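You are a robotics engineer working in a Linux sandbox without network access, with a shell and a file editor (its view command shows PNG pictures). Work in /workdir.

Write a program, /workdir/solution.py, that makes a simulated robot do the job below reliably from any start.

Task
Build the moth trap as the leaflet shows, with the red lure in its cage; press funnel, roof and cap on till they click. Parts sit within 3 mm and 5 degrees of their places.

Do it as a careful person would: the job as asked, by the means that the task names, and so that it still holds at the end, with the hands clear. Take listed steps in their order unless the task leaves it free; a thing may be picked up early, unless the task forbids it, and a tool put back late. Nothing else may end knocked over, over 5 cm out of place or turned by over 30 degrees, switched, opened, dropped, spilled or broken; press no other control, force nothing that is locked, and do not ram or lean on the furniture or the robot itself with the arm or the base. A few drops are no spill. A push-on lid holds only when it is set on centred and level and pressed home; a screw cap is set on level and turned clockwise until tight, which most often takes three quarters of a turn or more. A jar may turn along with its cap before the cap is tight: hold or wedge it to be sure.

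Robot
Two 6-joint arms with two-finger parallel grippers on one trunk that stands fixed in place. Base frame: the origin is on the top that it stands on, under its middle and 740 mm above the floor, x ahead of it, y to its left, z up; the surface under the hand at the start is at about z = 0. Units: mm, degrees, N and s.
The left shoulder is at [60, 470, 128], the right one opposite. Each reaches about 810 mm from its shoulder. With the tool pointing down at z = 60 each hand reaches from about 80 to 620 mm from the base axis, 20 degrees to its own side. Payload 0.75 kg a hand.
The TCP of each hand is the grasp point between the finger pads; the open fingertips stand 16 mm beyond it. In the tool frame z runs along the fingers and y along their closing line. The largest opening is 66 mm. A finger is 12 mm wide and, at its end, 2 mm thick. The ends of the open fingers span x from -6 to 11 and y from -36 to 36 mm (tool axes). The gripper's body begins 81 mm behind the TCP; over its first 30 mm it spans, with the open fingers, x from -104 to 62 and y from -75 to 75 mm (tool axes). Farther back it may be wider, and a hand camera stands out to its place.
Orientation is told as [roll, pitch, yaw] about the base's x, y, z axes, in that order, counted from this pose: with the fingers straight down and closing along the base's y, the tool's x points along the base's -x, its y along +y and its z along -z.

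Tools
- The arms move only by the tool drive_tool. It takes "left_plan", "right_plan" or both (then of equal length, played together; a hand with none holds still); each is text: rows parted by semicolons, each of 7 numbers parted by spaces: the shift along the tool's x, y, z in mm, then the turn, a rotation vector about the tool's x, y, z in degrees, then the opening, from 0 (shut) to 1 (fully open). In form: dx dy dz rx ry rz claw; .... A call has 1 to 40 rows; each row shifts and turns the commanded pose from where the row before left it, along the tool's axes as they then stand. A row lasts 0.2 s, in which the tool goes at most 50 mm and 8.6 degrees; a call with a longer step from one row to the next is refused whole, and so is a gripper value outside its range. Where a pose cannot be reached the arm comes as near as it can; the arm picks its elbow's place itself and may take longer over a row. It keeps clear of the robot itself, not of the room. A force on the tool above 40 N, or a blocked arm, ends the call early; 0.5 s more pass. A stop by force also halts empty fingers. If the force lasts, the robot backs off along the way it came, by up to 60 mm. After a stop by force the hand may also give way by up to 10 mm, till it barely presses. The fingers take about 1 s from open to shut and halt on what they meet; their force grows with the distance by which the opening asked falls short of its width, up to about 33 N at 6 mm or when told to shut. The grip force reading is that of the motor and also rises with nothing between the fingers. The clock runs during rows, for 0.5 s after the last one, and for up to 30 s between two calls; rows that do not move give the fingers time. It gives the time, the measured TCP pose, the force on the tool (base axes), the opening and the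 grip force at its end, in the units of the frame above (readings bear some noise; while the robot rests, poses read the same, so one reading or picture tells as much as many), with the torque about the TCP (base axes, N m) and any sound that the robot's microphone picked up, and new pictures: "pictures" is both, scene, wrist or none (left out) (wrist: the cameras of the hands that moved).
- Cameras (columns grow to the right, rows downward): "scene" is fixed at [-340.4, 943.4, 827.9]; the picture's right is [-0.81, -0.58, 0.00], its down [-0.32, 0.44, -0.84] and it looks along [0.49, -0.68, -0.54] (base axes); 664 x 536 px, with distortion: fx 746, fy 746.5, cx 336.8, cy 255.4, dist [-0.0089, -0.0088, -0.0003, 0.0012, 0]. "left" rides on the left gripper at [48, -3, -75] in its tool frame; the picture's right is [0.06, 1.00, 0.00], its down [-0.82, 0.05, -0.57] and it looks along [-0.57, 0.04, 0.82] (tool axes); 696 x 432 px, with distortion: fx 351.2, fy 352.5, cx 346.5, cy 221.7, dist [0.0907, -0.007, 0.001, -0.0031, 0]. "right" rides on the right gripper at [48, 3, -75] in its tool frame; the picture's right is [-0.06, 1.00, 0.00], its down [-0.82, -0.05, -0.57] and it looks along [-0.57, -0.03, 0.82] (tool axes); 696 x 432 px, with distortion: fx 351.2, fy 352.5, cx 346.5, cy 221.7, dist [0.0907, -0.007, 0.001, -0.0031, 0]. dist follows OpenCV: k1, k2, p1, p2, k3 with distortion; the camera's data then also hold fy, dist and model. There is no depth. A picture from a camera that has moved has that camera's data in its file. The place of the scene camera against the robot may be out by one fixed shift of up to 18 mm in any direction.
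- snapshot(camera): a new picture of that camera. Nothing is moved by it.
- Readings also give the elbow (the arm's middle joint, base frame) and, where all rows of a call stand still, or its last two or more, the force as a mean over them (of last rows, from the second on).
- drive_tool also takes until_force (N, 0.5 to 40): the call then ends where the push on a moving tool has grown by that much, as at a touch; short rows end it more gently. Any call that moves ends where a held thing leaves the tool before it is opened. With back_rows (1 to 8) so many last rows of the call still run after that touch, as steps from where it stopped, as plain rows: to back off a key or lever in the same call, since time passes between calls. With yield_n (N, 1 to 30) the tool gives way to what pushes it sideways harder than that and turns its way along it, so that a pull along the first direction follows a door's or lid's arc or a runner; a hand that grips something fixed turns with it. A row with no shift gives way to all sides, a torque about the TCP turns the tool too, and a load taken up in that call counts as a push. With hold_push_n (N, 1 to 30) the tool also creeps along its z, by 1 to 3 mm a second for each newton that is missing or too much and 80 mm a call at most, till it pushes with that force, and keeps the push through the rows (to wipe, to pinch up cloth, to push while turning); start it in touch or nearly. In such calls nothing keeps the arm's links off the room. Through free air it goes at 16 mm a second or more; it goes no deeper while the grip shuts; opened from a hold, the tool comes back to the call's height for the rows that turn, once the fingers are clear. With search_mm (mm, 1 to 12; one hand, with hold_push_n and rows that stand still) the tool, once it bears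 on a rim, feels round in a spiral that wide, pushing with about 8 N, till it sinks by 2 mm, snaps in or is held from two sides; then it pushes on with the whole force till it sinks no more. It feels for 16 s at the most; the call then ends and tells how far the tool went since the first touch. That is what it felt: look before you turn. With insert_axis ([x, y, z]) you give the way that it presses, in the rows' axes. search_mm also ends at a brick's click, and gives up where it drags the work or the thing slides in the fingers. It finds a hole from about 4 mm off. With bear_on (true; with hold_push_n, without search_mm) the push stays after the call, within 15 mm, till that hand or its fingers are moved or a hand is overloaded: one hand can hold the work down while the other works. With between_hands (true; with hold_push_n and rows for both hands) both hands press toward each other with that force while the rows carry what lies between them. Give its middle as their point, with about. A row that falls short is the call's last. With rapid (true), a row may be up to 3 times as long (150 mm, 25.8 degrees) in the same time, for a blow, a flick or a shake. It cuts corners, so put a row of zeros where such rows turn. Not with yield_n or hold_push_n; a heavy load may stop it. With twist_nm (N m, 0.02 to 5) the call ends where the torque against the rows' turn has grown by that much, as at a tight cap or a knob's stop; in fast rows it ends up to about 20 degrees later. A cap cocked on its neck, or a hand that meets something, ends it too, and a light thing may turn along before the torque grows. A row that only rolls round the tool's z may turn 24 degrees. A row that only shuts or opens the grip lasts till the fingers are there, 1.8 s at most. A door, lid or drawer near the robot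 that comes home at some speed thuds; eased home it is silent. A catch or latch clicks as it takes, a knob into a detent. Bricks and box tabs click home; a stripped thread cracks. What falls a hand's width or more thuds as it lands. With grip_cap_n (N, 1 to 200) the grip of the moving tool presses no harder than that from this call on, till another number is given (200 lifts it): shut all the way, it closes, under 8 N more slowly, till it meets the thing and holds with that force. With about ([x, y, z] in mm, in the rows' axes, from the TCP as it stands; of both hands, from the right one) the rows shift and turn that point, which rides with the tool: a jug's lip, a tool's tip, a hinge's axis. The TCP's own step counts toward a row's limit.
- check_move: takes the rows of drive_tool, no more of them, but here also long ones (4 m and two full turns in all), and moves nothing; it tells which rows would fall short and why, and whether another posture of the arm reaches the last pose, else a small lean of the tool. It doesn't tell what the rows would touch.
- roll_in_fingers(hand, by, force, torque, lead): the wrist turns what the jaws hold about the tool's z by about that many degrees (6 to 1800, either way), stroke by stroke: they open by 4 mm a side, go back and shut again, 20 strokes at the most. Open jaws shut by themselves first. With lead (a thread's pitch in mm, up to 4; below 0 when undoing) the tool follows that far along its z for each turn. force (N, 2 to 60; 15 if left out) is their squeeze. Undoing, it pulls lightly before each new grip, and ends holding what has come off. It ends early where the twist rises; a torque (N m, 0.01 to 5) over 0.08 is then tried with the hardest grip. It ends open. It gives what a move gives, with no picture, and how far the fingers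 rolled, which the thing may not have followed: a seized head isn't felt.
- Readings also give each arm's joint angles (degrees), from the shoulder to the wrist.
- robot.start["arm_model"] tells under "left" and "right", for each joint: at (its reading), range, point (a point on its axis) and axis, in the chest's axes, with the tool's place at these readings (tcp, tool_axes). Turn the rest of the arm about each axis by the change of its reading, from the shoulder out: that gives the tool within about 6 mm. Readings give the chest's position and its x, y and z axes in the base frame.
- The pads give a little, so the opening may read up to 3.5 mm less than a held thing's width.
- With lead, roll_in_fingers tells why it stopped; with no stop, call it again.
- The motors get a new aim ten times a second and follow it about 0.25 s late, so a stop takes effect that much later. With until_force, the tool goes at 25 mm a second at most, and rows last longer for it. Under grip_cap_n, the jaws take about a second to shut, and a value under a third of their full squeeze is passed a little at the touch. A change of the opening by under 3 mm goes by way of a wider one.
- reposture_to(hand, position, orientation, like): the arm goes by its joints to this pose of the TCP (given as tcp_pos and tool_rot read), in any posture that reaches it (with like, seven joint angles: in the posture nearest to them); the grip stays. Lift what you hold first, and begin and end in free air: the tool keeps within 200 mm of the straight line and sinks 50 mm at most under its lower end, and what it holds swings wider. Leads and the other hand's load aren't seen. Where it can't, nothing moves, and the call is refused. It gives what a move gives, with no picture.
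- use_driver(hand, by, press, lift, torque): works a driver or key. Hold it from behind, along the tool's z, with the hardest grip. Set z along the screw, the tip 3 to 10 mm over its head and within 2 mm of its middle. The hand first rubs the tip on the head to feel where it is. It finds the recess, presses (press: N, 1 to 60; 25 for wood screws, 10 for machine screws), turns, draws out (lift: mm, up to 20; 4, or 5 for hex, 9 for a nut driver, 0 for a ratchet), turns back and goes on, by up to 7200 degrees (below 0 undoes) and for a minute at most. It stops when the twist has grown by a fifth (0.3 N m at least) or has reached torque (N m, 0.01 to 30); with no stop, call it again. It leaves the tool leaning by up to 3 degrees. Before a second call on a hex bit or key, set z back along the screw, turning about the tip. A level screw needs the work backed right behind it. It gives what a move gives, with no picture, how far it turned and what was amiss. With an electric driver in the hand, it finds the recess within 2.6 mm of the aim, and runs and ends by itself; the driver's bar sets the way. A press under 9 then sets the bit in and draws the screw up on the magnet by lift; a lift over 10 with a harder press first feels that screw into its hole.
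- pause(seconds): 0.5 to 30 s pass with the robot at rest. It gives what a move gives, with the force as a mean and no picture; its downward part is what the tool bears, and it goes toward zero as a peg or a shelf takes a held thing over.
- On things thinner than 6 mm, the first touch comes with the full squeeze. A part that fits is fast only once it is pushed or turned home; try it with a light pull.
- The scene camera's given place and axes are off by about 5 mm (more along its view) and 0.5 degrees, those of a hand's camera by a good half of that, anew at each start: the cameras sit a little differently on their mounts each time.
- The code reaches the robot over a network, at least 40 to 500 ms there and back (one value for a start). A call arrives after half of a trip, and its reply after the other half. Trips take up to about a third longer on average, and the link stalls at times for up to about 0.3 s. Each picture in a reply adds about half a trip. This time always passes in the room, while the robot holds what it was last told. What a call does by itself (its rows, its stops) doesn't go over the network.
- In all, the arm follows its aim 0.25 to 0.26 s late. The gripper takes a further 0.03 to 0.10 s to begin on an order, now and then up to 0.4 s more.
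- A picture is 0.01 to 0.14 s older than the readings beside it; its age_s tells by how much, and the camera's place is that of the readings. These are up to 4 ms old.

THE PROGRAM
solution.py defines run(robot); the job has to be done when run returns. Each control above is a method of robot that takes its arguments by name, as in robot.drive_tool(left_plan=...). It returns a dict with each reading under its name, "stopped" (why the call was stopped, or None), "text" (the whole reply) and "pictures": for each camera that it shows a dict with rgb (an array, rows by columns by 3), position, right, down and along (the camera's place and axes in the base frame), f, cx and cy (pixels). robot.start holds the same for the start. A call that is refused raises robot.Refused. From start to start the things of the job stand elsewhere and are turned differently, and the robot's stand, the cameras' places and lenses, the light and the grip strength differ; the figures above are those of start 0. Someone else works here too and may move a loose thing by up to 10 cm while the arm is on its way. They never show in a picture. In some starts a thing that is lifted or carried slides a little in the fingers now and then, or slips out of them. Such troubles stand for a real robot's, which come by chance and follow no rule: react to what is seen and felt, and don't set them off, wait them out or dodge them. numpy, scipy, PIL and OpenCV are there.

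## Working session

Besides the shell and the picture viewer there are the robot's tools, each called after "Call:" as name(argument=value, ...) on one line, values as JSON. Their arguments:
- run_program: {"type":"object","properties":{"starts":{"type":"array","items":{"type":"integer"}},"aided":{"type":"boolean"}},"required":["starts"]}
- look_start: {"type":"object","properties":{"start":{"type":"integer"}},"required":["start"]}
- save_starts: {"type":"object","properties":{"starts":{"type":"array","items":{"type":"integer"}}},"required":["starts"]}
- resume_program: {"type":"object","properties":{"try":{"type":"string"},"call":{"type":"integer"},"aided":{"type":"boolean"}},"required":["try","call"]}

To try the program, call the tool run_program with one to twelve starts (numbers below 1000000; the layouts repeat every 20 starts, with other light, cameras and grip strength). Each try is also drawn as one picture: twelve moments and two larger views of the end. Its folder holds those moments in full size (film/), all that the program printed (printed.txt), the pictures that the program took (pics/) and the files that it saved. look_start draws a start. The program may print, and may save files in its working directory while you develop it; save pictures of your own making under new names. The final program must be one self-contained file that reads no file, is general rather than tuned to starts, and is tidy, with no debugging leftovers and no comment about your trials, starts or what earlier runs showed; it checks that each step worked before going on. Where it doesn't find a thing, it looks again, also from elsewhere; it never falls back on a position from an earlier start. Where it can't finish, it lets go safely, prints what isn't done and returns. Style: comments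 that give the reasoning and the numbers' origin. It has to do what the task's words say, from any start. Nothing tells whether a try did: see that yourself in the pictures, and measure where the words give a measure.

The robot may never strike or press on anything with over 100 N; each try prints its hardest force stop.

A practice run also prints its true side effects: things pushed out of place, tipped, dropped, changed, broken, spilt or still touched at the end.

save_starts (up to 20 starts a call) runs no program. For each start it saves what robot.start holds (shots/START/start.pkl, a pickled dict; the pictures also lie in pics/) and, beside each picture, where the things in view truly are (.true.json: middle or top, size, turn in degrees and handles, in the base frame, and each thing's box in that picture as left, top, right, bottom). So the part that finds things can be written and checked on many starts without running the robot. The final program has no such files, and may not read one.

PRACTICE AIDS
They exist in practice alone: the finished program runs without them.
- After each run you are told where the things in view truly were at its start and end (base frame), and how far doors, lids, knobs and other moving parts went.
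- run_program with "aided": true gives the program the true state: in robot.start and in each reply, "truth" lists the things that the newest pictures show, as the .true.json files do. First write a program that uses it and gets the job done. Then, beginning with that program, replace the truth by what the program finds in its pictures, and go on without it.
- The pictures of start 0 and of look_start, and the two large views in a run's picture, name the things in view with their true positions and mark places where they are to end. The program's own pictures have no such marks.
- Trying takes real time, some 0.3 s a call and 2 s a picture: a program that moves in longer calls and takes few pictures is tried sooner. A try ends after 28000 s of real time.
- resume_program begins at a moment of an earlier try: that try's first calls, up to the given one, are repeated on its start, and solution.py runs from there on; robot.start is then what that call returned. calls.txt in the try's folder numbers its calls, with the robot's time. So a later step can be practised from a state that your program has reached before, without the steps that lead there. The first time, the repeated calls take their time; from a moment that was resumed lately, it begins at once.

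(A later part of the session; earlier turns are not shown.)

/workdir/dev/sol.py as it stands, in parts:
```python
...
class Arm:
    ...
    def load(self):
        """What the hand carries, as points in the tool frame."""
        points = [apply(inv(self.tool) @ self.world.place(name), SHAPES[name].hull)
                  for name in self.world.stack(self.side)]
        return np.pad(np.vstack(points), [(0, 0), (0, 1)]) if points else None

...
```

```bash
cd /workdir; grep -v '# DEV' dev/src/c_world.py
```

```text
# ----------------------------------------------------------------------------
# What is where. One Kalman filter holds the errors of both arms, those of the
# cameras and the parts' poses, so that every picture also calibrates the arm.
# ----------------------------------------------------------------------------

MOUNT_SPREAD = np.array([2.8, 1.5, 2.8, 0.3, 0.3, 0.3])     # as told of the hand cameras
DRIFT_SPREAD = np.array([0.6, 0.6, 0.6, 0.08, 0.08, 0.08])  # what the arm's model leaves over
ARM_SPREAD = np.r_[0.8, 0.8, 1.2, 2, 2, 3,      # zero errors of the joints; 2 to 6 degrees in all
                   3, 3, 1.5, 0.4, 0.4,         # shift and tilt of the arm's foot
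                   1, 1,                        # lengths of the two long links
                   0.3, 0.3,                    # sag of shoulder and elbow, stretched out level
                   DRIFT_SPREAD, MOUNT_SPREAD]
DRIFT, MOUNT = slice(15, 21), slice(21, 27)
SCENE_SPREAD = np.array([12, 12, 12, 0.5, 0.5, 0.5])
MEASURED = ("seen", "moved")
SURPRISE = 30.0     # a squared error that is far beyond chance for six degrees of freedom


def least_error(view, shape, place):
    """Covariance of a fitted pose however many edges there are: model and lens are only so good.

    Distance and lean toward the camera show only in the size and the ellipses of the outline.
    """
    middle = place[:3, :3] @ shape.middle
    sight = place[:3, 3] + middle - view.pose[:3, 3]
    pixel = norm(sight) / view.focal[0]
    share = (0.15 + 0.3 * pixel) / shape.radius     # the outline's error against its size
    nod = share * np.cross(sight, place[:3, 2]) / norm(sight)
    modes = np.array([[*sight * max(share / 3, 1 / view.focal[0]), 0, 0, 0],
                      [*np.cross(middle, nod), *np.degrees(nod)]])
    return modes.T @ modes + np.diag(spread_of(0.1 + 0.2 * pixel, 8 / shape.radius, 0.15) ** 2)


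class World:
    def __init__(self, start):
        self.slots, spreads = {}, []
        for name, spread in [("left", ARM_SPREAD), ("right", ARM_SPREAD), ("scene", SCENE_SPREAD),
                             *[(name, np.ones(6)) for name in SHAPES]]:
            self.slots[name] = len(spreads) + np.arange(len(spread))
            spreads.extend(spread)
        self.state, self.cov = np.zeros(len(spreads)), np.diag(np.square(spreads))
        self.parent, self.origin = {}, {}       # a part rides on a hand, a part or the table (None)
        self.joints, self.read, self.gap = {}, {}, {}
        self.catches = 0                        # those heard to snap shut, less those heard to pop open
        self.note(start)
        self.given_mount = {side: inv(self.read[side]) @ View(side, start["pictures"][side]).given
                            for side in SIDES}
        self.mount_known = set()
        self.tones = {camera: [] for camera in start["pictures"]}
        self.leaflet = None
        self.lost = set()                       # parts that are no longer where they were last seen
        self.strayed = set()                    # parts that have been lost at some time
        self.askew = set()                      # fallen parts that may lie on others, in any pose
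        self.grasps = {side: [] for side in SIDES}      # the tool poses that have been tried

    def hear(self, reply):
        heard = reply.get("heard") or ""
        self.catches += heard.count("snap") - heard.count("pop")
        return heard

    def note(self, reply):
        """Takes over the readings of a reply."""
        for side in SIDES:
            if side + "_tcp_pos" not in reply:
                continue
            roll, pitch, yaw = reply[side + "_tool_rot"]
            read = pose(reply[side + "_tcp_pos"],
                        rot(yaw * UP) @ rot(pitch * Y_AXIS) @ rot(roll * X_AXIS) @ FINGERS_DOWN)
            # What the model leaves over changes with the posture, over some 200 mm or 50 degrees.
            way = norm(between(self.read.get(side, read), read) * [1, 1, 1, 4, 4, 4])
            keep, slot = np.exp(-(way + 3) / 200), self.slots[side][DRIFT]
            self.state[slot] *= keep
            self.cov[slot] *= keep
            self.cov[:, slot] *= keep
            self.cov[slot, slot] += (1 - keep ** 2) * DRIFT_SPREAD ** 2
            self.read[side], self.gap[side] = read, reply[side + "_finger_gap"]
            self.joints[side] = np.delete(reply[side + "_joint angles"], 2)     # the third is a dummy

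    def true_tool(self, side, read, joints, state):
        error = state[self.slots[side]]
        lever = np.sin(np.radians([joints[1] + 11, joints[1] + joints[2]]))
        bent = joints + error[:6] + np.r_[0, error[13] * lever.mean(), error[14] * lever[1], 0, 0, 0]
        foot = pose(SHOULDER[side])
        foot = nudged(foot, np.r_[error[6:11], 0]) @ inv(foot)
        # The joints read to 0.1 degrees only, so they give just the correction to the finer pose.
        tool = foot @ forward(side, bent, error[11:13])[2] @ inv(forward(side, joints)[2]) @ read
        return nudged(tool, error[DRIFT])

    def reading_for(self, side, tool):
        """What the arm must read for its tool to be truly there."""
        read = tool
        for _ in range(3):
            joints = inverse(side, read)
            joints = self.joints[side] if joints is None else joints
            read = read @ inv(self.true_tool(side, read, joints, self.state)) @ tool
        return read

    def place(self, name, state=None):
        """The true pose of a hand or a part."""
        state = self.state if state is None else state
        if name is None:
            return np.eye(4)
        if name in SIDES:
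            return self.true_tool(name, self.read[name], self.joints[name], state)
        return self.place(self.parent[name], state) @ self.relative(name, state)

    def relative(self, name, state=None):
        """The pose of a part on what carries it."""
        return nudged(self.origin[name], (self.state if state is None else state)[self.slots[name]])

    def mount(self, side, state):
        return nudged(self.given_mount[side], state[self.slots[side][MOUNT]])

    def camera(self, view, state):
        if view.camera == "scene":
            return nudged(view.given, state[self.slots["scene"]])
        return self.place(view.camera, state) @ self.mount(view.camera, state)

    def chain(self, name):
        """The part and all that carries it."""
        return [name] + (self.chain(self.parent[name]) if self.parent.get(name) else [])

    def stack(self, name):
        """All the parts that ride on this hand or part, and the part itself."""
        return [other for other in self.parent if name in self.chain(other)]

    def places(self, without=None):
        return {name: self.place(name) for name in self.parent if name != without}

    def jacobian(self, function, names):
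        """Of a function of the state that depends on these hands, cameras and parts only."""
        index = np.unique(np.concatenate([self.slots[name] for name in names]))
        result = slopes(lambda step: function(self.state + np.bincount(index, step, len(self.state))),
                        len(index))
        full = np.zeros((len(result), len(self.state)))
        full[:, index] = result
        return full

    def free(self, name):
        """Whether the part can shift and turn in all ways, not just slide on the table."""
        return bool(self.parent[name]) or name in self.askew

    def put(self, name, parent, relative, spread, askew=False):
        """Forgets what was known of a part and starts afresh."""
        slot = self.slots[name]
        self.parent[name], self.origin[name] = parent, relative
        self.askew = self.askew | {name} if askew else self.askew - {name}
        self.state[slot] = self.cov[slot] = self.cov[:, slot] = 0
        self.loosen(name, spread)

    def loosen(self, name, spread):
        """Allows for a part having shifted; in a hand it turns about the pads."""
        slot = self.slots[name]
        lever = self.relative(name)[:3, 3] - TIP / 2 if self.parent[name] in SIDES else np.zeros(3)
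        self.cov[np.ix_(slot, slot)] += pivoted(spread * (1 if self.free(name) else ON_TABLE), lever)

    def lose(self, name):
        """Until it is seen again, a loose part is taken to lie on the table below its last place."""
        self.put(name, None, SHAPES[name].settled(self.place(name)), spread_of(20, 3, 20), name in MARKED)
        self.lost.add(name)
        self.strayed.add(name)

    def doubt(self, name, base):
        """The standard error, across the level, of where one hand or part is against another."""
        jacobian = self.jacobian(lambda state: (self.place(name, state) - self.place(base, state))[:2, 3],
                                 self.chain(name) + self.chain(base))
        return np.sqrt(np.linalg.eigvalsh(jacobian @ self.cov @ jacobian.T)[-1])

    def correct(self, jacobian, innovation, noise):
        gain = self.cov @ jacobian.T @ np.linalg.inv(jacobian @ self.cov @ jacobian.T + noise)
        self.state = self.state + gain @ innovation
        self.cov = self.cov - gain @ jacobian @ self.cov
        self.cov = (self.cov + self.cov.T) / 2

    def measure_mount(self, view):
        side, shifts = view.camera, 1.5 * np.diag(MOUNT_SPREAD)[:3]
        for guess in (np.zeros(6), *shifts, *-shifts):
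            step = fit_mount(view, self.given_mount[side], self.gap[side], guess)
            if step is not None:
                slot = self.slots[side][MOUNT]
                self.correct(np.eye(len(self.state))[slot], step - self.state[slot],
                             np.diag(spread_of(0.4, 0.2, 0.2) ** 2))
                self.mount_known.add(side)
                return

    def open_view(self, camera, picture):
        view = View(camera, picture)
        if camera in SIDES and camera not in self.mount_known and self.gap[camera] > 60:
            self.measure_mount(view)
        view.pose = self.camera(view, self.state)
        balls = [link for side in SIDES if side != camera
                 for link in arm_balls(side, self.joints[side], self.place(side), self.gap[side])]
        view.hide_balls(np.vstack([MAST, *ARM_FEET.values(), *balls]))
        if camera in SIDES:
            view.hide_fingers(self.mount(camera, self.state), self.gap[camera])
        view.robot = np.isfinite(view.clutter)
        if self.leaflet is not None:
            view.hide_balls(moved(self.leaflet, LEAFLET_BALLS))
        view.sort_colours(self.tones[camera])
        return view

    def look(self, robot, camera):
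        reply = robot.snapshot(camera=camera)
        self.hear(reply)
        return self.see(camera, reply["pictures"][camera])

    def see(self, camera, picture):
        """Takes in a picture. Its verdicts tell which parts were seen, had moved or were gone."""
        view = self.open_view(camera, picture)
        view.verdicts, view.shares = {}, dict.fromkeys(SHAPES, 0)
        for name in SHAPES:     # the large ones first: they tell most about the camera's pose
            if name in self.parent:
                view.verdicts[name] = self.track(view, name)
        for name in SHAPES:
            root, verdict = self.chain(name)[-1], view.verdicts.get(name)
            if root in SIDES or self.shows(view.verdicts, root):
                self.lost.discard(root)
                continue
            if verdict == "gone":
                self.lost.add(root)
                self.strayed.add(root)
            # A large part may have been moved far and still cover much of its old place; but it takes
            # a good fit to give that up.
            missed = name not in self.parent or root in self.lost
            wanted = missed or name not in SMALL and verdict != "hidden"
            if wanted and self.search(view, name, 0.5 if missed else 0.75):
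                view.verdicts[name] = "moved"
                self.lost.discard(root)
        for name in SMALL:
            if name in self.strayed - self.lost and view.verdicts.get(name) != "hidden":
                self.reconsider(view, name)
        return view

    def reconsider(self, view, name):
        """A small part that has fallen looks much the same standing, lying along the line of sight or
        with its ends swapped. The pose that fits far better takes over."""
        needed, shape = max(view.shares[name] + 0.2, 0.9), SHAPES[name]
        if self.parent[name] is None and needed <= 1 and self.search(view, name, needed):
            view.verdicts[name] = "moved"
        if (name != "lure" and self.parent[name] != "roof" and view.verdicts.get(name) in MEASURED
                and wrong_way_up(view, name, self.place(name), self.places(name))):
            place = shape.reversed(self.relative(name))
            self.put(name, self.parent[name], place if self.free(name) else shape.settled(place),
                     spread_of(3, 5, 5), name in self.askew)
            view.verdicts[name] = "moved"

    def shows(self, verdicts, root):
        """Whether this part, or one that rides on it, was measured."""
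        return any(verdicts.get(name) in MEASURED for name in self.stack(root))

    def track(self, view, name):
        """Measures a part near where it is thought to be.

        It is "seen" there or has "moved"; where its edges can't be measured, its colour tells
        whether it is "there" or "gone". None means that the picture doesn't tell, though the place
        is not "hidden".
        """
        shape, expected, others = SHAPES[name], self.place(name), self.places(name)
        shown, agrees, spills, _ = Match(view, name, expected, others).judge()
        if shown < 0.1:
            return "hidden"
        by_colour = ("gone" if shown > 0.4 and agrees < 0.55 else
                     "there" if shown > 0.3 and agrees > 0.85 and spills < 0.15 else None)
        names = [view.camera] + self.chain(name)

        def apparent(state):    # a wrong camera pose looks like a displaced part
            return view.pose @ inv(self.camera(view, state)) @ self.place(name, state)

        jacobian = self.jacobian(lambda state: between(expected, apparent(state)), names)

        def weigh(fit):
            """The fit as a measurement, and its squared distance from what was expected, in standard errors."""
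            rows, innovation = fit.rows @ jacobian, fit.values - fit.rows @ between(fit.pose, expected)
            noise = np.eye(len(rows)) + fit.rows @ least_error(view, shape, fit.pose) @ fit.rows.T
            distance = innovation @ np.linalg.solve(rows @ self.cov @ rows.T + noise, innovation)
            return (rows, innovation, noise), distance

        tight = 4 * jacobian @ self.cov @ jacobian.T + 0.3 ** 2 * np.eye(6)
        # The fit must be free to show a part that was pushed or has slid in the fingers.
        spread = tight + np.diag((spread_of(4, 3, 3) if self.free(name) else spread_of(15, 1, 3) * ON_TABLE) ** 2)
        scale = view.focal[0] / norm(apply(expected, shape.middle) - view.pose[:3, 3])
        reach = np.clip(scale * np.sqrt(np.linalg.eigvalsh(spread[:3, :3])[-1]), 5, 60)
        start = slide_to_match(view, name, expected, others, spread, reach)
        shown, agrees, spills, _ = Match(view, name, start, others).judge()
        fit = fit_edges(view, name, start, others, spread) if agrees > 0.6 and spills < 0.4 else None
        root, verdict = self.chain(name)[-1], "seen"
        if root in SIDES and share_of(fit) < 0.8 and agrees > 0.6:     # it may have swung far about the pads
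            swung = spread + pivoted(spread_of(0, 12, 12), start[:3, 3] - apply(self.place(root), TIP / 2))
            wide = fit_from_afar(view, name, start, others, swung)
            fit = wide if share_of(wide) > max(share_of(fit) + 0.15, 0.8) else fit
        share, surprising = share_of(fit), fit and weigh(fit)[1] > SURPRISE
        if (surprising or share < 0.8) and by_colour != "gone":
            # So free a fit may also lock onto shading; one from the expected place comes first.
            near = fit_edges(view, name, expected, others, tight)
            needed = max(share - 0.2, 0.5) if surprising and share > 0.5 else max(share, 0.7)
            if share_of(near) > needed and weigh(near)[1] < SURPRISE:
                fit, share, surprising = near, near.share, False
        view.shares[name] = share
        if share < 0.5:
            return by_colour
        if surprising:
            if not (shown > 0.3 and share > 0.65 if root in SIDES else shown > 0.5 and share > 0.8):
                return None
            verdict = "moved"
            for size in (1, 2, 4, 8, 15):   # no more is forgotten than it takes to explain the picture
                if weigh(fit)[1] > SURPRISE / 3:
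                    self.loosen(name if root in SIDES else root, spread_of(size, size, size))
        self.correct(*weigh(fit)[0])
        view.pose = self.camera(view, self.state)
        return verdict

    def candidates(self, view, name, height):
        """Places where the part might be, each with whether it would lie askew there."""
        def places(tilts, bearings, floor, count=4):
            return likely_places(view, name, SHAPES[name].rests(tilts, bearings, floor), count)

        if name in MARKED and name in self.askew:       # it may lean on anything, up to the posts' tips
            return [(place, True) for floor in (0, 85, 170) for tilts in ([0, 25], [50, 80])
                    for place in places(tilts, 12, floor, 2)]
        tilts, fallen = [0], name in self.lost or name in SMALL and name in self.strayed and not self.parent[name]
        if fallen and name not in MARKED:               # it may have toppled; the lure's ends are alike
            tilts = SHAPES[name].rest_tilts[:2 if name == "lure" else 3]
        found = [(place, False) for angle in tilts for place in places([angle], 18, height)]
        if fallen and name in SMALL and "roof" in self.parent:
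            top = apply(self.place("roof"), 16 * UP)
            found += [(place, True) for angle in tilts for place in places([angle], 18, top[2])
                      if norm((place[:3, 3] - top)[:2]) < SHAPES["roof"].radius]
        return found

    def search(self, view, name, needed):
        """Looks for a part anywhere in the picture. Tells whether it was found, with that share of its edges."""
        root = self.chain(name)[-1]
        on_root = inv(self.place(root)) @ self.place(name) if root != name else ORIGIN
        others = {other: place for other, place in self.places().items()
                  if self.chain(other)[-1] not in {root, *self.lost}}
        known = self.place(name) if name in self.parent and root not in self.lost else None

        def in_question(place):
            """Others move things by 10 cm at most. Of a small part it is only asked how it lies."""
            away, turned = norm((place - known)[:2, 3]), abs(place[:3, 2] @ known[:3, 2]) < 0.8
            return away < 60 and turned if name in SMALL else away < 130

        fits = [(try_place(view, name, place, others, askew), askew)
                for place, askew in self.candidates(view, name, on_root[2, 3]) if known is None or in_question(place)]
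        fit, askew = max(fits, key=lambda item: item[0].support if item[0] else 0, default=(None, False))
        if share_of(fit) < needed:
            return False
        before = dict(self.parent), dict(self.origin), self.askew, self.state.copy(), self.cov.copy()
        place = fit.pose if askew else SHAPES[root].settled(fit.pose @ inv(on_root))
        stands_round = root in SMALL and abs(place[2, 2]) > 0.9     # its turn doesn't show and would only wander
        self.put(root, None, place, spread_of(25, 8, 0.5 if stands_round else 8), askew)
        if self.track(view, name) in MEASURED:
            return True
        self.parent, self.origin, self.askew, self.state, self.cov = before
        return False
```

Call:
run_program(starts=[1026,1027,1028,1029,1030,1031,1032,1033,1034,1035,1036,1037])

```text
start 1026: the program ran to its end; ended at 755 s after 298 calls; force stops 0; side effects: none; picture: runs/076_start1026/film.png
truly, at the start (base frame, mm): trap pot middle [349.0, 143.0, 53.0], turned -110.0 degrees; lure cage middle [198.0, 143.0, 27.0], turned 45.0 degrees; moth lure middle [16.0, 117.0, 11.0], turned 51.0 degrees; trap funnel middle [271.0, 391.0, 44.0], turned 127.0 degrees; trap roof middle [259.0, -247.0, 20.0], turned -27.0 degrees; trap cap middle [205.0, -32.0, 13.0], turned -6.0 degrees; trap leaflet middle [567.0, 374.0, 133.0], turned -90.0 degrees
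truly, at the end (base frame, mm): trap pot middle [351.0, 143.0, 53.0], turned -110.0 degrees; lure cage middle [351.0, 143.0, 202.0], turned 8.0 degrees; trap funnel middle [351.0, 143.0, 141.0], turned 98.0 degrees; trap roof middle [351.0, 143.0, 195.0], turned 8.0 degrees; trap cap middle [-87.0, 386.0, 21.0], turned 146.0 degrees
Trouble: the roof slipped out of the fingers.
Trouble: the cap slipped out of the fingers.
Trouble: the cap slipped out of the fingers.
Trouble: the left arm was stopped (out of reach).
Trouble: the left arm was stopped (out of reach).
Trouble: the left arm was stopped (out of reach).
Trouble: the left arm was stopped (out of reach).
Trouble: the left arm was stopped (out of reach).
Trouble: the left arm was stopped (out of reach).
Trouble: the left arm was stopped (out of reach).
Not done: cap not fitted.

start 1027: the program ran to its end; ended at 425 s after 205 calls; force stops 0; side effects: none; picture: runs/076_start1027/film.png
truly, at the start (base frame, mm): trap pot middle [345.0, 125.0, 53.0], turned 100.0 degrees; lure cage middle [281.0, -82.0, 27.0], turned -41.0 degrees; moth lure middle [173.0, 120.0, 11.0], turned -80.0 degrees; trap funnel middle [376.0, 349.0, 44.0], turned -114.0 degrees; trap roof middle [428.0, -105.0, 20.0], turned -129.0 degrees; trap cap middle [490.0, 112.0, 13.0], turned 178.0 degrees; trap leaflet middle [624.0, 419.0, 133.0], turned -88.0 degrees
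truly, at the end (base frame, mm): trap pot middle [345.0, 128.0, 53.0], turned 100.0 degrees; trap funnel middle [345.0, 128.0, 141.0], turned -152.0 degrees; trap roof middle [345.0, 128.0, 195.0], turned -152.0 degrees; trap cap middle [345.0, 128.0, 220.0], turned 145.0 degrees
The trap is built.

start 1028: the program ran to its end; ended at 394 s after 195 calls; force stops 0; side effects: none; picture: runs/076_start1028/film.png
truly, at the start (base frame, mm): trap pot middle [157.0, 47.0, 53.0], turned 106.0 degrees; lure cage middle [111.0, -193.0, 27.0], turned 136.0 degrees; moth lure middle [386.0, 93.0, 11.0], turned -18.0 degrees; trap funnel middle [219.0, 245.0, 44.0], turned -69.0 degrees; trap roof middle [303.0, -225.0, 20.0], turned -103.0 degrees; trap cap middle [286.0, 22.0, 13.0], turned 99.0 degrees; trap leaflet middle [546.0, 188.0, 133.0], turned -86.0 degrees
truly, at the end (base frame, mm): trap pot middle [156.0, 49.0, 53.0], turned 104.0 degrees; trap funnel middle [156.0, 49.0, 141.0], turned -105.0 degrees; trap roof middle [156.0, 49.0, 195.0], turned -105.0 degrees; trap cap middle [156.0, 49.0, 220.0], turned 28.0 degrees
The trap is built.

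start 1029: the program ran to its end; ended at 427 s after 240 calls; force stops 0; side effects: none; picture: runs/076_start1029/film.png
truly, at the start (base frame, mm): trap pot middle [405.0, 82.0, 53.0], turned -109.0 degrees; lure cage middle [175.0, -187.0, 27.0], turned 36.0 degrees; moth lure middle [272.0, 33.0, 11.0], turned -96.0 degrees; trap funnel middle [297.0, 339.0, 44.0], turned 2.0 degrees; trap roof middle [466.0, -220.0, 20.0], turned -77.0 degrees; trap cap middle [379.0, -47.0, 13.0], turned 101.0 degrees; trap leaflet middle [609.0, 316.0, 133.0], turned -88.0 degrees
truly, at the end (base frame, mm): trap pot middle [158.0, 21.0, 53.0], turned -124.0 degrees; trap funnel middle [158.0, 21.0, 141.0], turned -44.0 degrees; trap roof middle [158.0, 21.0, 195.0], turned -44.0 degrees; trap cap middle [158.0, 21.0, 220.0], turned 89.0 degrees
The trap is built.

start 1030: the program ran to its end; ended at 403 s after 245 calls; force stops 0; side effects: none; picture: runs/076_start1030/film.png
truly, at the start (base frame, mm): trap pot middle [193.0, 132.0, 53.0], turned 84.0 degrees; lure cage middle [143.0, 7.0, 27.0], turned -148.0 degrees; moth lure middle [151.0, 232.0, 11.0], turned 0.0 degrees; trap funnel middle [3.0, 261.0, 44.0], turned -100.0 degrees; trap roof middle [125.0, -169.0, 20.0], turned -124.0 degrees; trap cap middle [316.0, 92.0, 13.0], turned -30.0 degrees; trap leaflet middle [453.0, 400.0, 133.0], turned -88.0 degrees
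truly, at the end (base frame, mm): trap pot middle [338.0, -82.0, 53.0], turned 55.0 degrees; trap funnel middle [338.0, -82.0, 141.0], turned -66.0 degrees; trap roof middle [338.0, -82.0, 195.0], turned -156.0 degrees; trap cap middle [338.0, -82.0, 220.0], turned -3.0 degrees; trap leaflet middle [453.0, 400.0, 133.0], turned -88.0 degrees
The trap is built.

start 1031: the program ran to its end; ended at 333 s after 193 calls; force stops 0; side effects: none; picture: runs/076_start1031/film.png
truly, at the start (base frame, mm): trap pot middle [204.0, 45.0, 53.0], turned 180.0 degrees; lure cage middle [287.0, -85.0, 27.0], turned -91.0 degrees; moth lure middle [162.0, 188.0, 11.0], turned -169.0 degrees; trap funnel middle [175.0, 284.0, 44.0], turned 85.0 degrees; trap roof middle [161.0, -214.0, 20.0], turned -166.0 degrees; trap cap middle [403.0, 11.0, 13.0], turned -79.0 degrees; trap leaflet middle [550.0, 287.0, 133.0], turned -92.0 degrees
truly, at the end (base frame, mm): trap pot middle [205.0, 49.0, 53.0], turned -179.0 degrees; trap funnel middle [205.0, 49.0, 141.0], turned 67.0 degrees; trap roof middle [205.0, 49.0, 195.0], turned 157.0 degrees; trap cap middle [205.0, 49.0, 220.0], turned -71.0 degrees; trap leaflet middle [550.0, 287.0, 133.0], turned -92.0 degrees
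The trap is built.

start 1032: the program ran to its end; ended at 411 s after 230 calls; force stops 0; side effects: none; picture: runs/076_start1032/film.png
truly, at the start (base frame, mm): trap pot middle [368.0, 396.0, 53.0], turned -60.0 degrees; lure cage middle [265.0, 201.0, 27.0], turned 148.0 degrees; moth lure middle [275.0, -13.0, 11.0], turned 49.0 degrees; trap funnel middle [81.0, 248.0, 44.0], turned 109.0 degrees; trap roof middle [484.0, -55.0, 20.0], turned 123.0 degrees; trap cap middle [180.0, 106.0, 13.0], turned 174.0 degrees; trap leaflet middle [600.0, 392.0, 133.0], turned -91.0 degrees
truly, at the end (base frame, mm): trap pot middle [156.0, -16.0, 53.0], turned -127.0 degrees; lure cage middle [156.0, -16.0, 202.0], turned 102.0 degrees; trap funnel middle [156.0, -16.0, 141.0], turned 123.0 degrees; trap roof middle [156.0, -16.0, 195.0], turned 123.0 degrees; trap cap middle [156.0, -16.0, 220.0], turned -167.0 degrees
The trap is built.

start 1033: the program ran to its end; ended at 426 s after 248 calls; force stops 0; side effects: none; picture: runs/076_start1033/film.png
truly, at the start (base frame, mm): trap pot middle [318.0, -2.0, 53.0], turned 59.0 degrees; lure cage middle [133.0, 53.0, 27.0], turned -137.0 degrees; moth lure middle [109.0, -44.0, 11.0], turned 82.0 degrees; trap funnel middle [-53.0, 182.0, 44.0], turned 8.0 degrees; trap roof middle [39.0, -181.0, 20.0], turned -118.0 degrees; trap cap middle [226.0, -242.0, 13.0], turned 33.0 degrees; trap leaflet middle [329.0, 379.0, 133.0], turned -93.0 degrees
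truly, at the end (base frame, mm): trap pot middle [318.0, -3.0, 53.0], turned 60.0 degrees; trap funnel middle [318.0, -3.0, 141.0], turned 46.0 degrees; trap roof middle [318.0, -3.0, 195.0], turned -134.0 degrees; trap cap middle [318.0, -3.0, 220.0], turned 32.0 degrees; trap leaflet middle [329.0, 379.0, 133.0], turned -93.0 degrees
Trouble: the funnel slipped out of the fingers.
Trouble: the roof slipped out of the fingers.
The trap is built.

start 1034: the program ran to its end; ended at 443 s after 200 calls; force stops 0; side effects: none; picture: runs/076_start1034/film.png
truly, at the start (base frame, mm): trap pot middle [213.0, -8.0, 53.0], turned -167.0 degrees; lure cage middle [207.0, 105.0, 27.0], turned -20.0 degrees; moth lure middle [430.0, 189.0, 11.0], turned -90.0 degrees; trap funnel middle [254.0, 293.0, 44.0], turned -69.0 degrees; trap roof middle [412.0, -234.0, 20.0], turned 135.0 degrees; trap cap middle [392.0, -77.0, 13.0], turned 143.0 degrees; trap leaflet middle [559.0, 378.0, 133.0], turned -87.0 degrees
truly, at the end (base frame, mm): trap pot middle [214.0, -12.0, 53.0], turned -168.0 degrees; trap funnel middle [214.0, -12.0, 141.0], turned -100.0 degrees; trap roof middle [214.0, -12.0, 195.0], turned 170.0 degrees; trap cap middle [214.0, -12.0, 220.0], turned 165.0 degrees; trap leaflet middle [559.0, 378.0, 133.0], turned -87.0 degrees
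The trap is built.

start 1035: the program ran to its end; ended at 421 s after 199 calls; force stops 0; side effects: none; picture: runs/076_start1035/film.png
truly, at the start (base frame, mm): trap pot middle [190.0, 52.0, 53.0], turned 102.0 degrees; lure cage middle [376.0, 24.0, 27.0], turned 104.0 degrees; moth lure middle [211.0, 195.0, 11.0], turned -57.0 degrees; trap funnel middle [334.0, 350.0, 44.0], turned 50.0 degrees; trap roof middle [239.0, -159.0, 20.0], turned -127.0 degrees; trap cap middle [412.0, 92.0, 13.0], turned 134.0 degrees; trap leaflet middle [560.0, 327.0, 133.0], turned -89.0 degrees
truly, at the end (base frame, mm): trap pot middle [190.0, 54.0, 53.0], turned 100.0 degrees; trap funnel middle [190.0, 54.0, 141.0], turned -4.0 degrees; trap roof middle [190.0, 54.0, 195.0], turned -94.0 degrees; trap cap middle [190.0, 54.0, 220.0], turned 101.0 degrees; trap leaflet middle [560.0, 327.0, 133.0], turned -89.0 degrees
The trap is built.

start 1036: the program ran to its end; ended at 481 s after 239 calls; force stops 0; side effects: none; picture: runs/076_start1036/film.png
truly, at the start (base frame, mm): trap pot middle [408.0, 75.0, 53.0], turned -97.0 degrees; lure cage middle [225.0, 118.0, 27.0], turned -87.0 degrees; moth lure middle [263.0, 52.0, 11.0], turned 91.0 degrees; trap funnel middle [300.0, 386.0, 44.0], turned 143.0 degrees; trap roof middle [302.0, -245.0, 20.0], turned -55.0 degrees; trap cap middle [472.0, -143.0, 13.0], turned -73.0 degrees; trap leaflet middle [650.0, 323.0, 133.0], turned -87.0 degrees
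truly, at the end (base frame, mm): trap pot middle [178.0, -59.0, 53.0], turned -131.0 degrees; trap funnel middle [178.0, -59.0, 141.0], turned 83.0 degrees; trap roof middle [178.0, -59.0, 195.0], turned -7.0 degrees; trap cap middle [178.0, -59.0, 220.0], turned -46.0 degrees
Trouble: the pot slipped out of the fingers.
The trap is built.

start 1037: the program ran to its end; ended at 431 s after 226 calls; force stops 0; side effects: none; picture: runs/076_start1037/film.png
truly, at the start (base frame, mm): trap pot middle [149.0, 60.0, 53.0], turned -176.0 degrees; lure cage middle [271.0, -23.0, 27.0], turned 166.0 degrees; moth lure middle [255.0, 254.0, 11.0], turned 103.0 degrees; trap funnel middle [139.0, 253.0, 44.0], turned 116.0 degrees; trap roof middle [41.0, -272.0, 20.0], turned -138.0 degrees; trap cap middle [241.0, -94.0, 13.0], turned 70.0 degrees; trap leaflet middle [395.0, 308.0, 133.0], turned -94.0 degrees
truly, at the end (base frame, mm): trap pot middle [149.0, 59.0, 53.0], turned -176.0 degrees; trap funnel middle [149.0, 59.0, 141.0], turned 110.0 degrees; trap roof middle [149.0, 59.0, 195.0], turned -70.0 degrees; trap cap middle [149.0, 59.0, 220.0], turned 100.0 degrees; trap leaflet middle [395.0, 308.0, 133.0], turned -94.0 degrees
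Trouble: the cap slipped out of the fingers.
The trap is built.
```

View /workdir/runs/076_start1026/film.png

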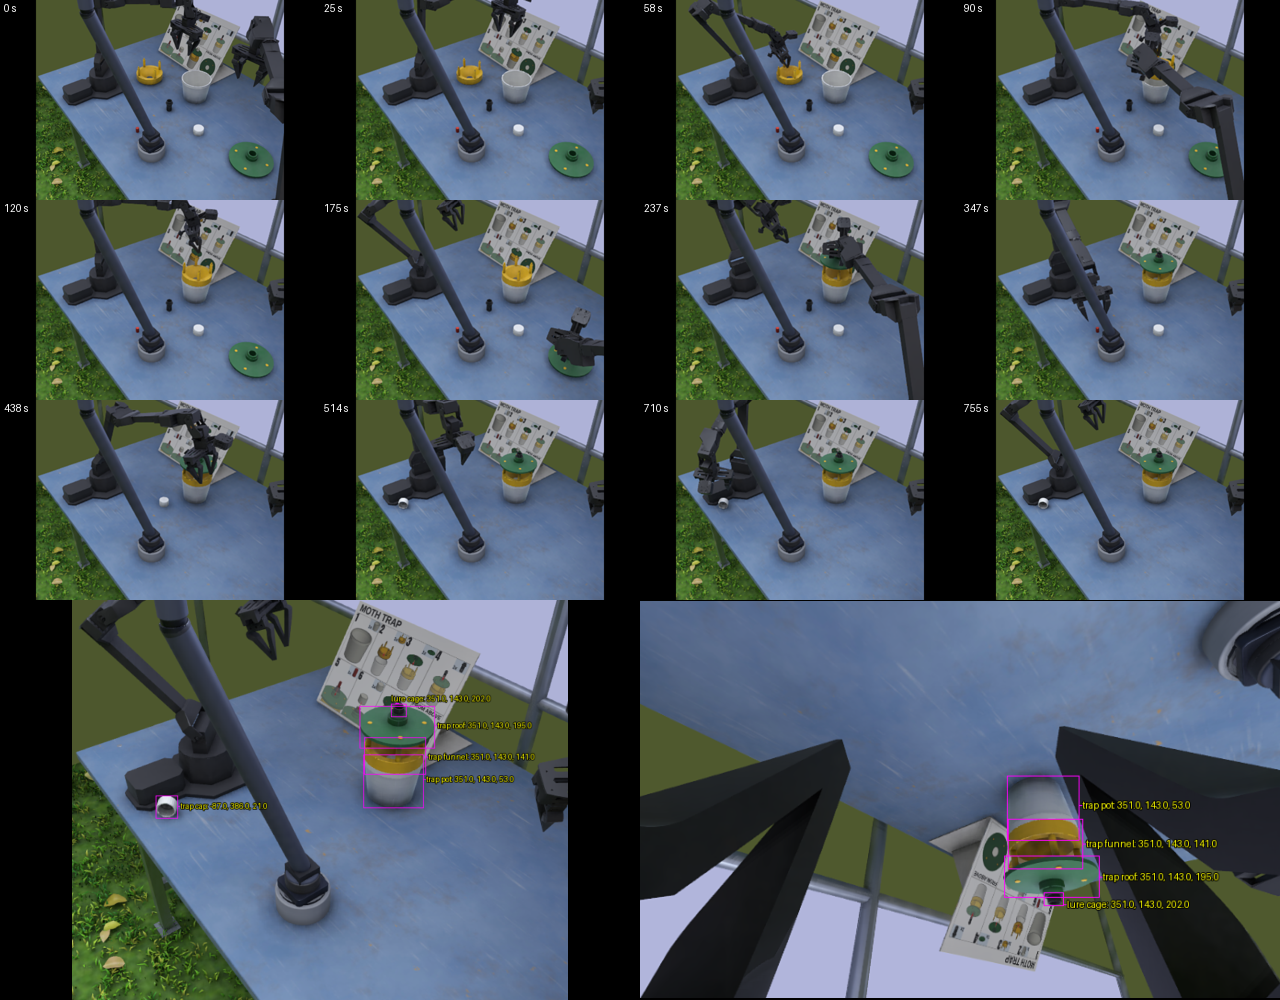

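View /workdir/runs/076_start1037/film.png

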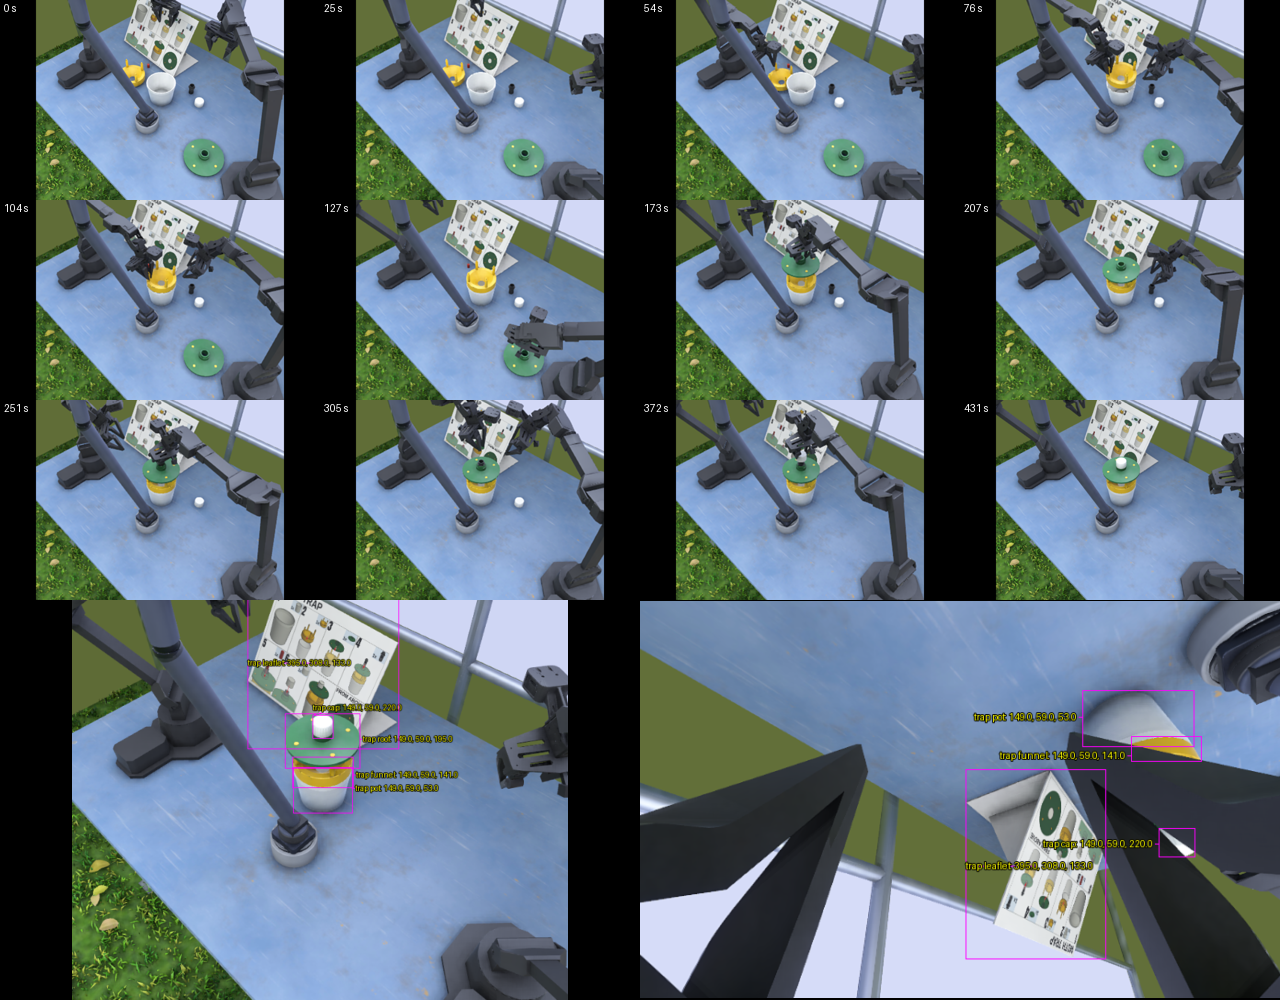

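```bash
cd /workdir; ls runs/076_start1026; ls runs/076_start1026/pics/*.png | tail -42 | xargs -n1 basename | tr '\n' ' '; tail -62 runs/076_start1026/calls.txt | tr '\n' ';'; python - <<'EOF'
import glob,json,numpy as np
np.set_printoptions(precision=2,suppress=True)
for f in sorted(glob.glob('runs/076_start1026/pics/*.json'))[-32:]:
    d=json.load(open(f));print(f[-16:],np.round(d['position']),np.array(d['along']))
EOF
```

```text
calls.txt
film
film.png
pics
printed.txt
solution.py
190_left.png 193_left.png 198_left.png 201_left.png 203_right.png 206_left.png 207_right.png 218_left.png 221_left.png 225_left.png 227_left.png 233_left.png 238_left.png 240_scene.png 242_left.png 246_left.png 248_left.png 253_left.png 258_left.png 260_scene.png 262_left.png 264_left.png 266_left.png 268_left.png 270_left.png 273_left.png 275_left.png 277_left.png 281_right.png 284_left.png 286_left.png 288_left.png 297_left.png 304_left.png 306_left.png 313_left.png 320_left.png 322_left.png 328_left.png 335_left.png 337_left.png 340_left.png 237 527.6 s drive_tool;238 528.1 s snapshot;239 535.6 s drive_tool;240 541.1 s drive_tool;241 541.6 s snapshot;242 548.0 s drive_tool;243 556.9 s drive_tool;244 557.3 s snapshot;245 561.0 s drive_tool;246 561.5 s snapshot;247 566.7 s drive_tool;248 567.3 s snapshot;249 569.6 s drive_tool;250 570.9 s drive_tool;251 572.0 s drive_tool;252 581.0 s drive_tool;253 582.2 s drive_tool;254 591.2 s drive_tool;255 593.6 s drive_tool;256 594.1 s snapshot;257 597.8 s drive_tool;258 606.8 s drive_tool;259 608.6 s drive_tool;260 617.8 s drive_tool;261 620.0 s drive_tool;262 620.6 s snapshot;263 625.7 s drive_tool;264 626.1 s snapshot;265 628.1 s drive_tool;266 637.3 s drive_tool;267 638.8 s drive_tool;268 647.9 s drive_tool;269 650.2 s drive_tool;270 650.7 s snapshot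;271 654.2 s drive_tool;272 663.3 s drive_tool;273 665.2 s drive_tool;274 674.3 s drive_tool;275 676.2 s drive_tool;276 676.7 s snapshot;277 681.8 s drive_tool;278 682.3 s snapshot;279 684.5 s drive_tool;280 693.5 s drive_tool;281 695.0 s drive_tool;282 704.1 s drive_tool;283 706.3 s drive_tool;284 706.8 s snapshot;285 710.1 s drive_tool;286 719.1 s drive_tool;287 720.9 s drive_tool;288 729.9 s drive_tool;289 732.2 s drive_tool;290 732.6 s snapshot;291 737.6 s drive_tool;292 738.3 s snapshot;293 740.5 s drive_tool;294 742.0 s drive_tool;295 742.4 s snapshot;296 743.9 s drive_tool;297 752.9 s drive_tool;298 754.3 s drive_tool;cs/227_left.json [183.  30.  82.] [ 0.23 -0.79 -0.57]
cs/233_left.json [185.  29. 109.] [ 0.24 -0.78 -0.57]
cs/238_left.json [187.  32. 362.] [ 0.28 -0.77 -0.57]
s/240_scene.json [-386. -549.  811.] [ 0.48  0.62 -0.62]
cs/242_left.json [135. 217. 124.] [ 0.8  -0.45 -0.39]
cs/246_left.json [133. 220.  95.] [ 0.79 -0.46 -0.4 ]
cs/248_left.json [132. 218.  67.] [ 0.8  -0.46 -0.4 ]
cs/253_left.json [132. 218.  98.] [ 0.81 -0.45 -0.39]
cs/258_left.json [131. 224. 330.] [ 0.8  -0.46 -0.4 ]
s/260_scene.json [-386. -549.  811.] [ 0.48  0.62 -0.62]
cs/262_left.json [149. 295. 373.] [ 0.32 -0.49 -0.81]
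cs/264_left.json [120. 402. 375.] [ 0.43 -0.42 -0.8 ]
cs/266_left.json [180. 341. 328.] [ 0.56 -0.53 -0.63]
cs/268_left.json [338. 392. 329.] [ 0.2  -0.73 -0.66]
cs/270_left.json [ 65. 381. 337.] [ 0.34 -0.23 -0.91]
cs/273_left.json [ 34. 184. 374.] [ 0.03 -0.58 -0.81]
cs/275_left.json [222. -29. 280.] [ 0.7   0.41 -0.59]
cs/277_left.json [ -1. 257. 330.] [ 0.54  0.58 -0.61]
s/281_right.json [ 249. -160.  372.] [ 0.39  0.48 -0.79]
cs/284_left.json [-16. 378. 395.] [-0.16 -0.32 -0.93]
cs/286_left.json [-30. 409. 251.] [-0.41 -0.31 -0.86]
cs/288_left.json [-102.  358.  167.] [ 0.1   0.03 -0.99]
cs/297_left.json [-31. 412. 253.] [-0.43 -0.32 -0.85]
cs/304_left.json [-33. 405. 250.] [-0.41 -0.31 -0.86]
cs/306_left.json [-104.  363.  171.] [ 0.1   0.02 -0.99]
cs/313_left.json [-30. 408. 251.] [-0.42 -0.31 -0.85]
cs/320_left.json [-33. 405. 250.] [-0.42 -0.3  -0.86]
cs/322_left.json [-103.  361.  170.] [ 0.09  0.02 -1.  ]
cs/328_left.json [-31. 408. 250.] [-0.42 -0.3  -0.85]
cs/335_left.json [-34. 408. 252.] [-0.42 -0.31 -0.86]
cs/337_left.json [-104.  363.  171.] [ 0.1   0.02 -0.99]
cs/340_left.json [-101.  363.  142.] [ 0.09  0.02 -1.  ]
```

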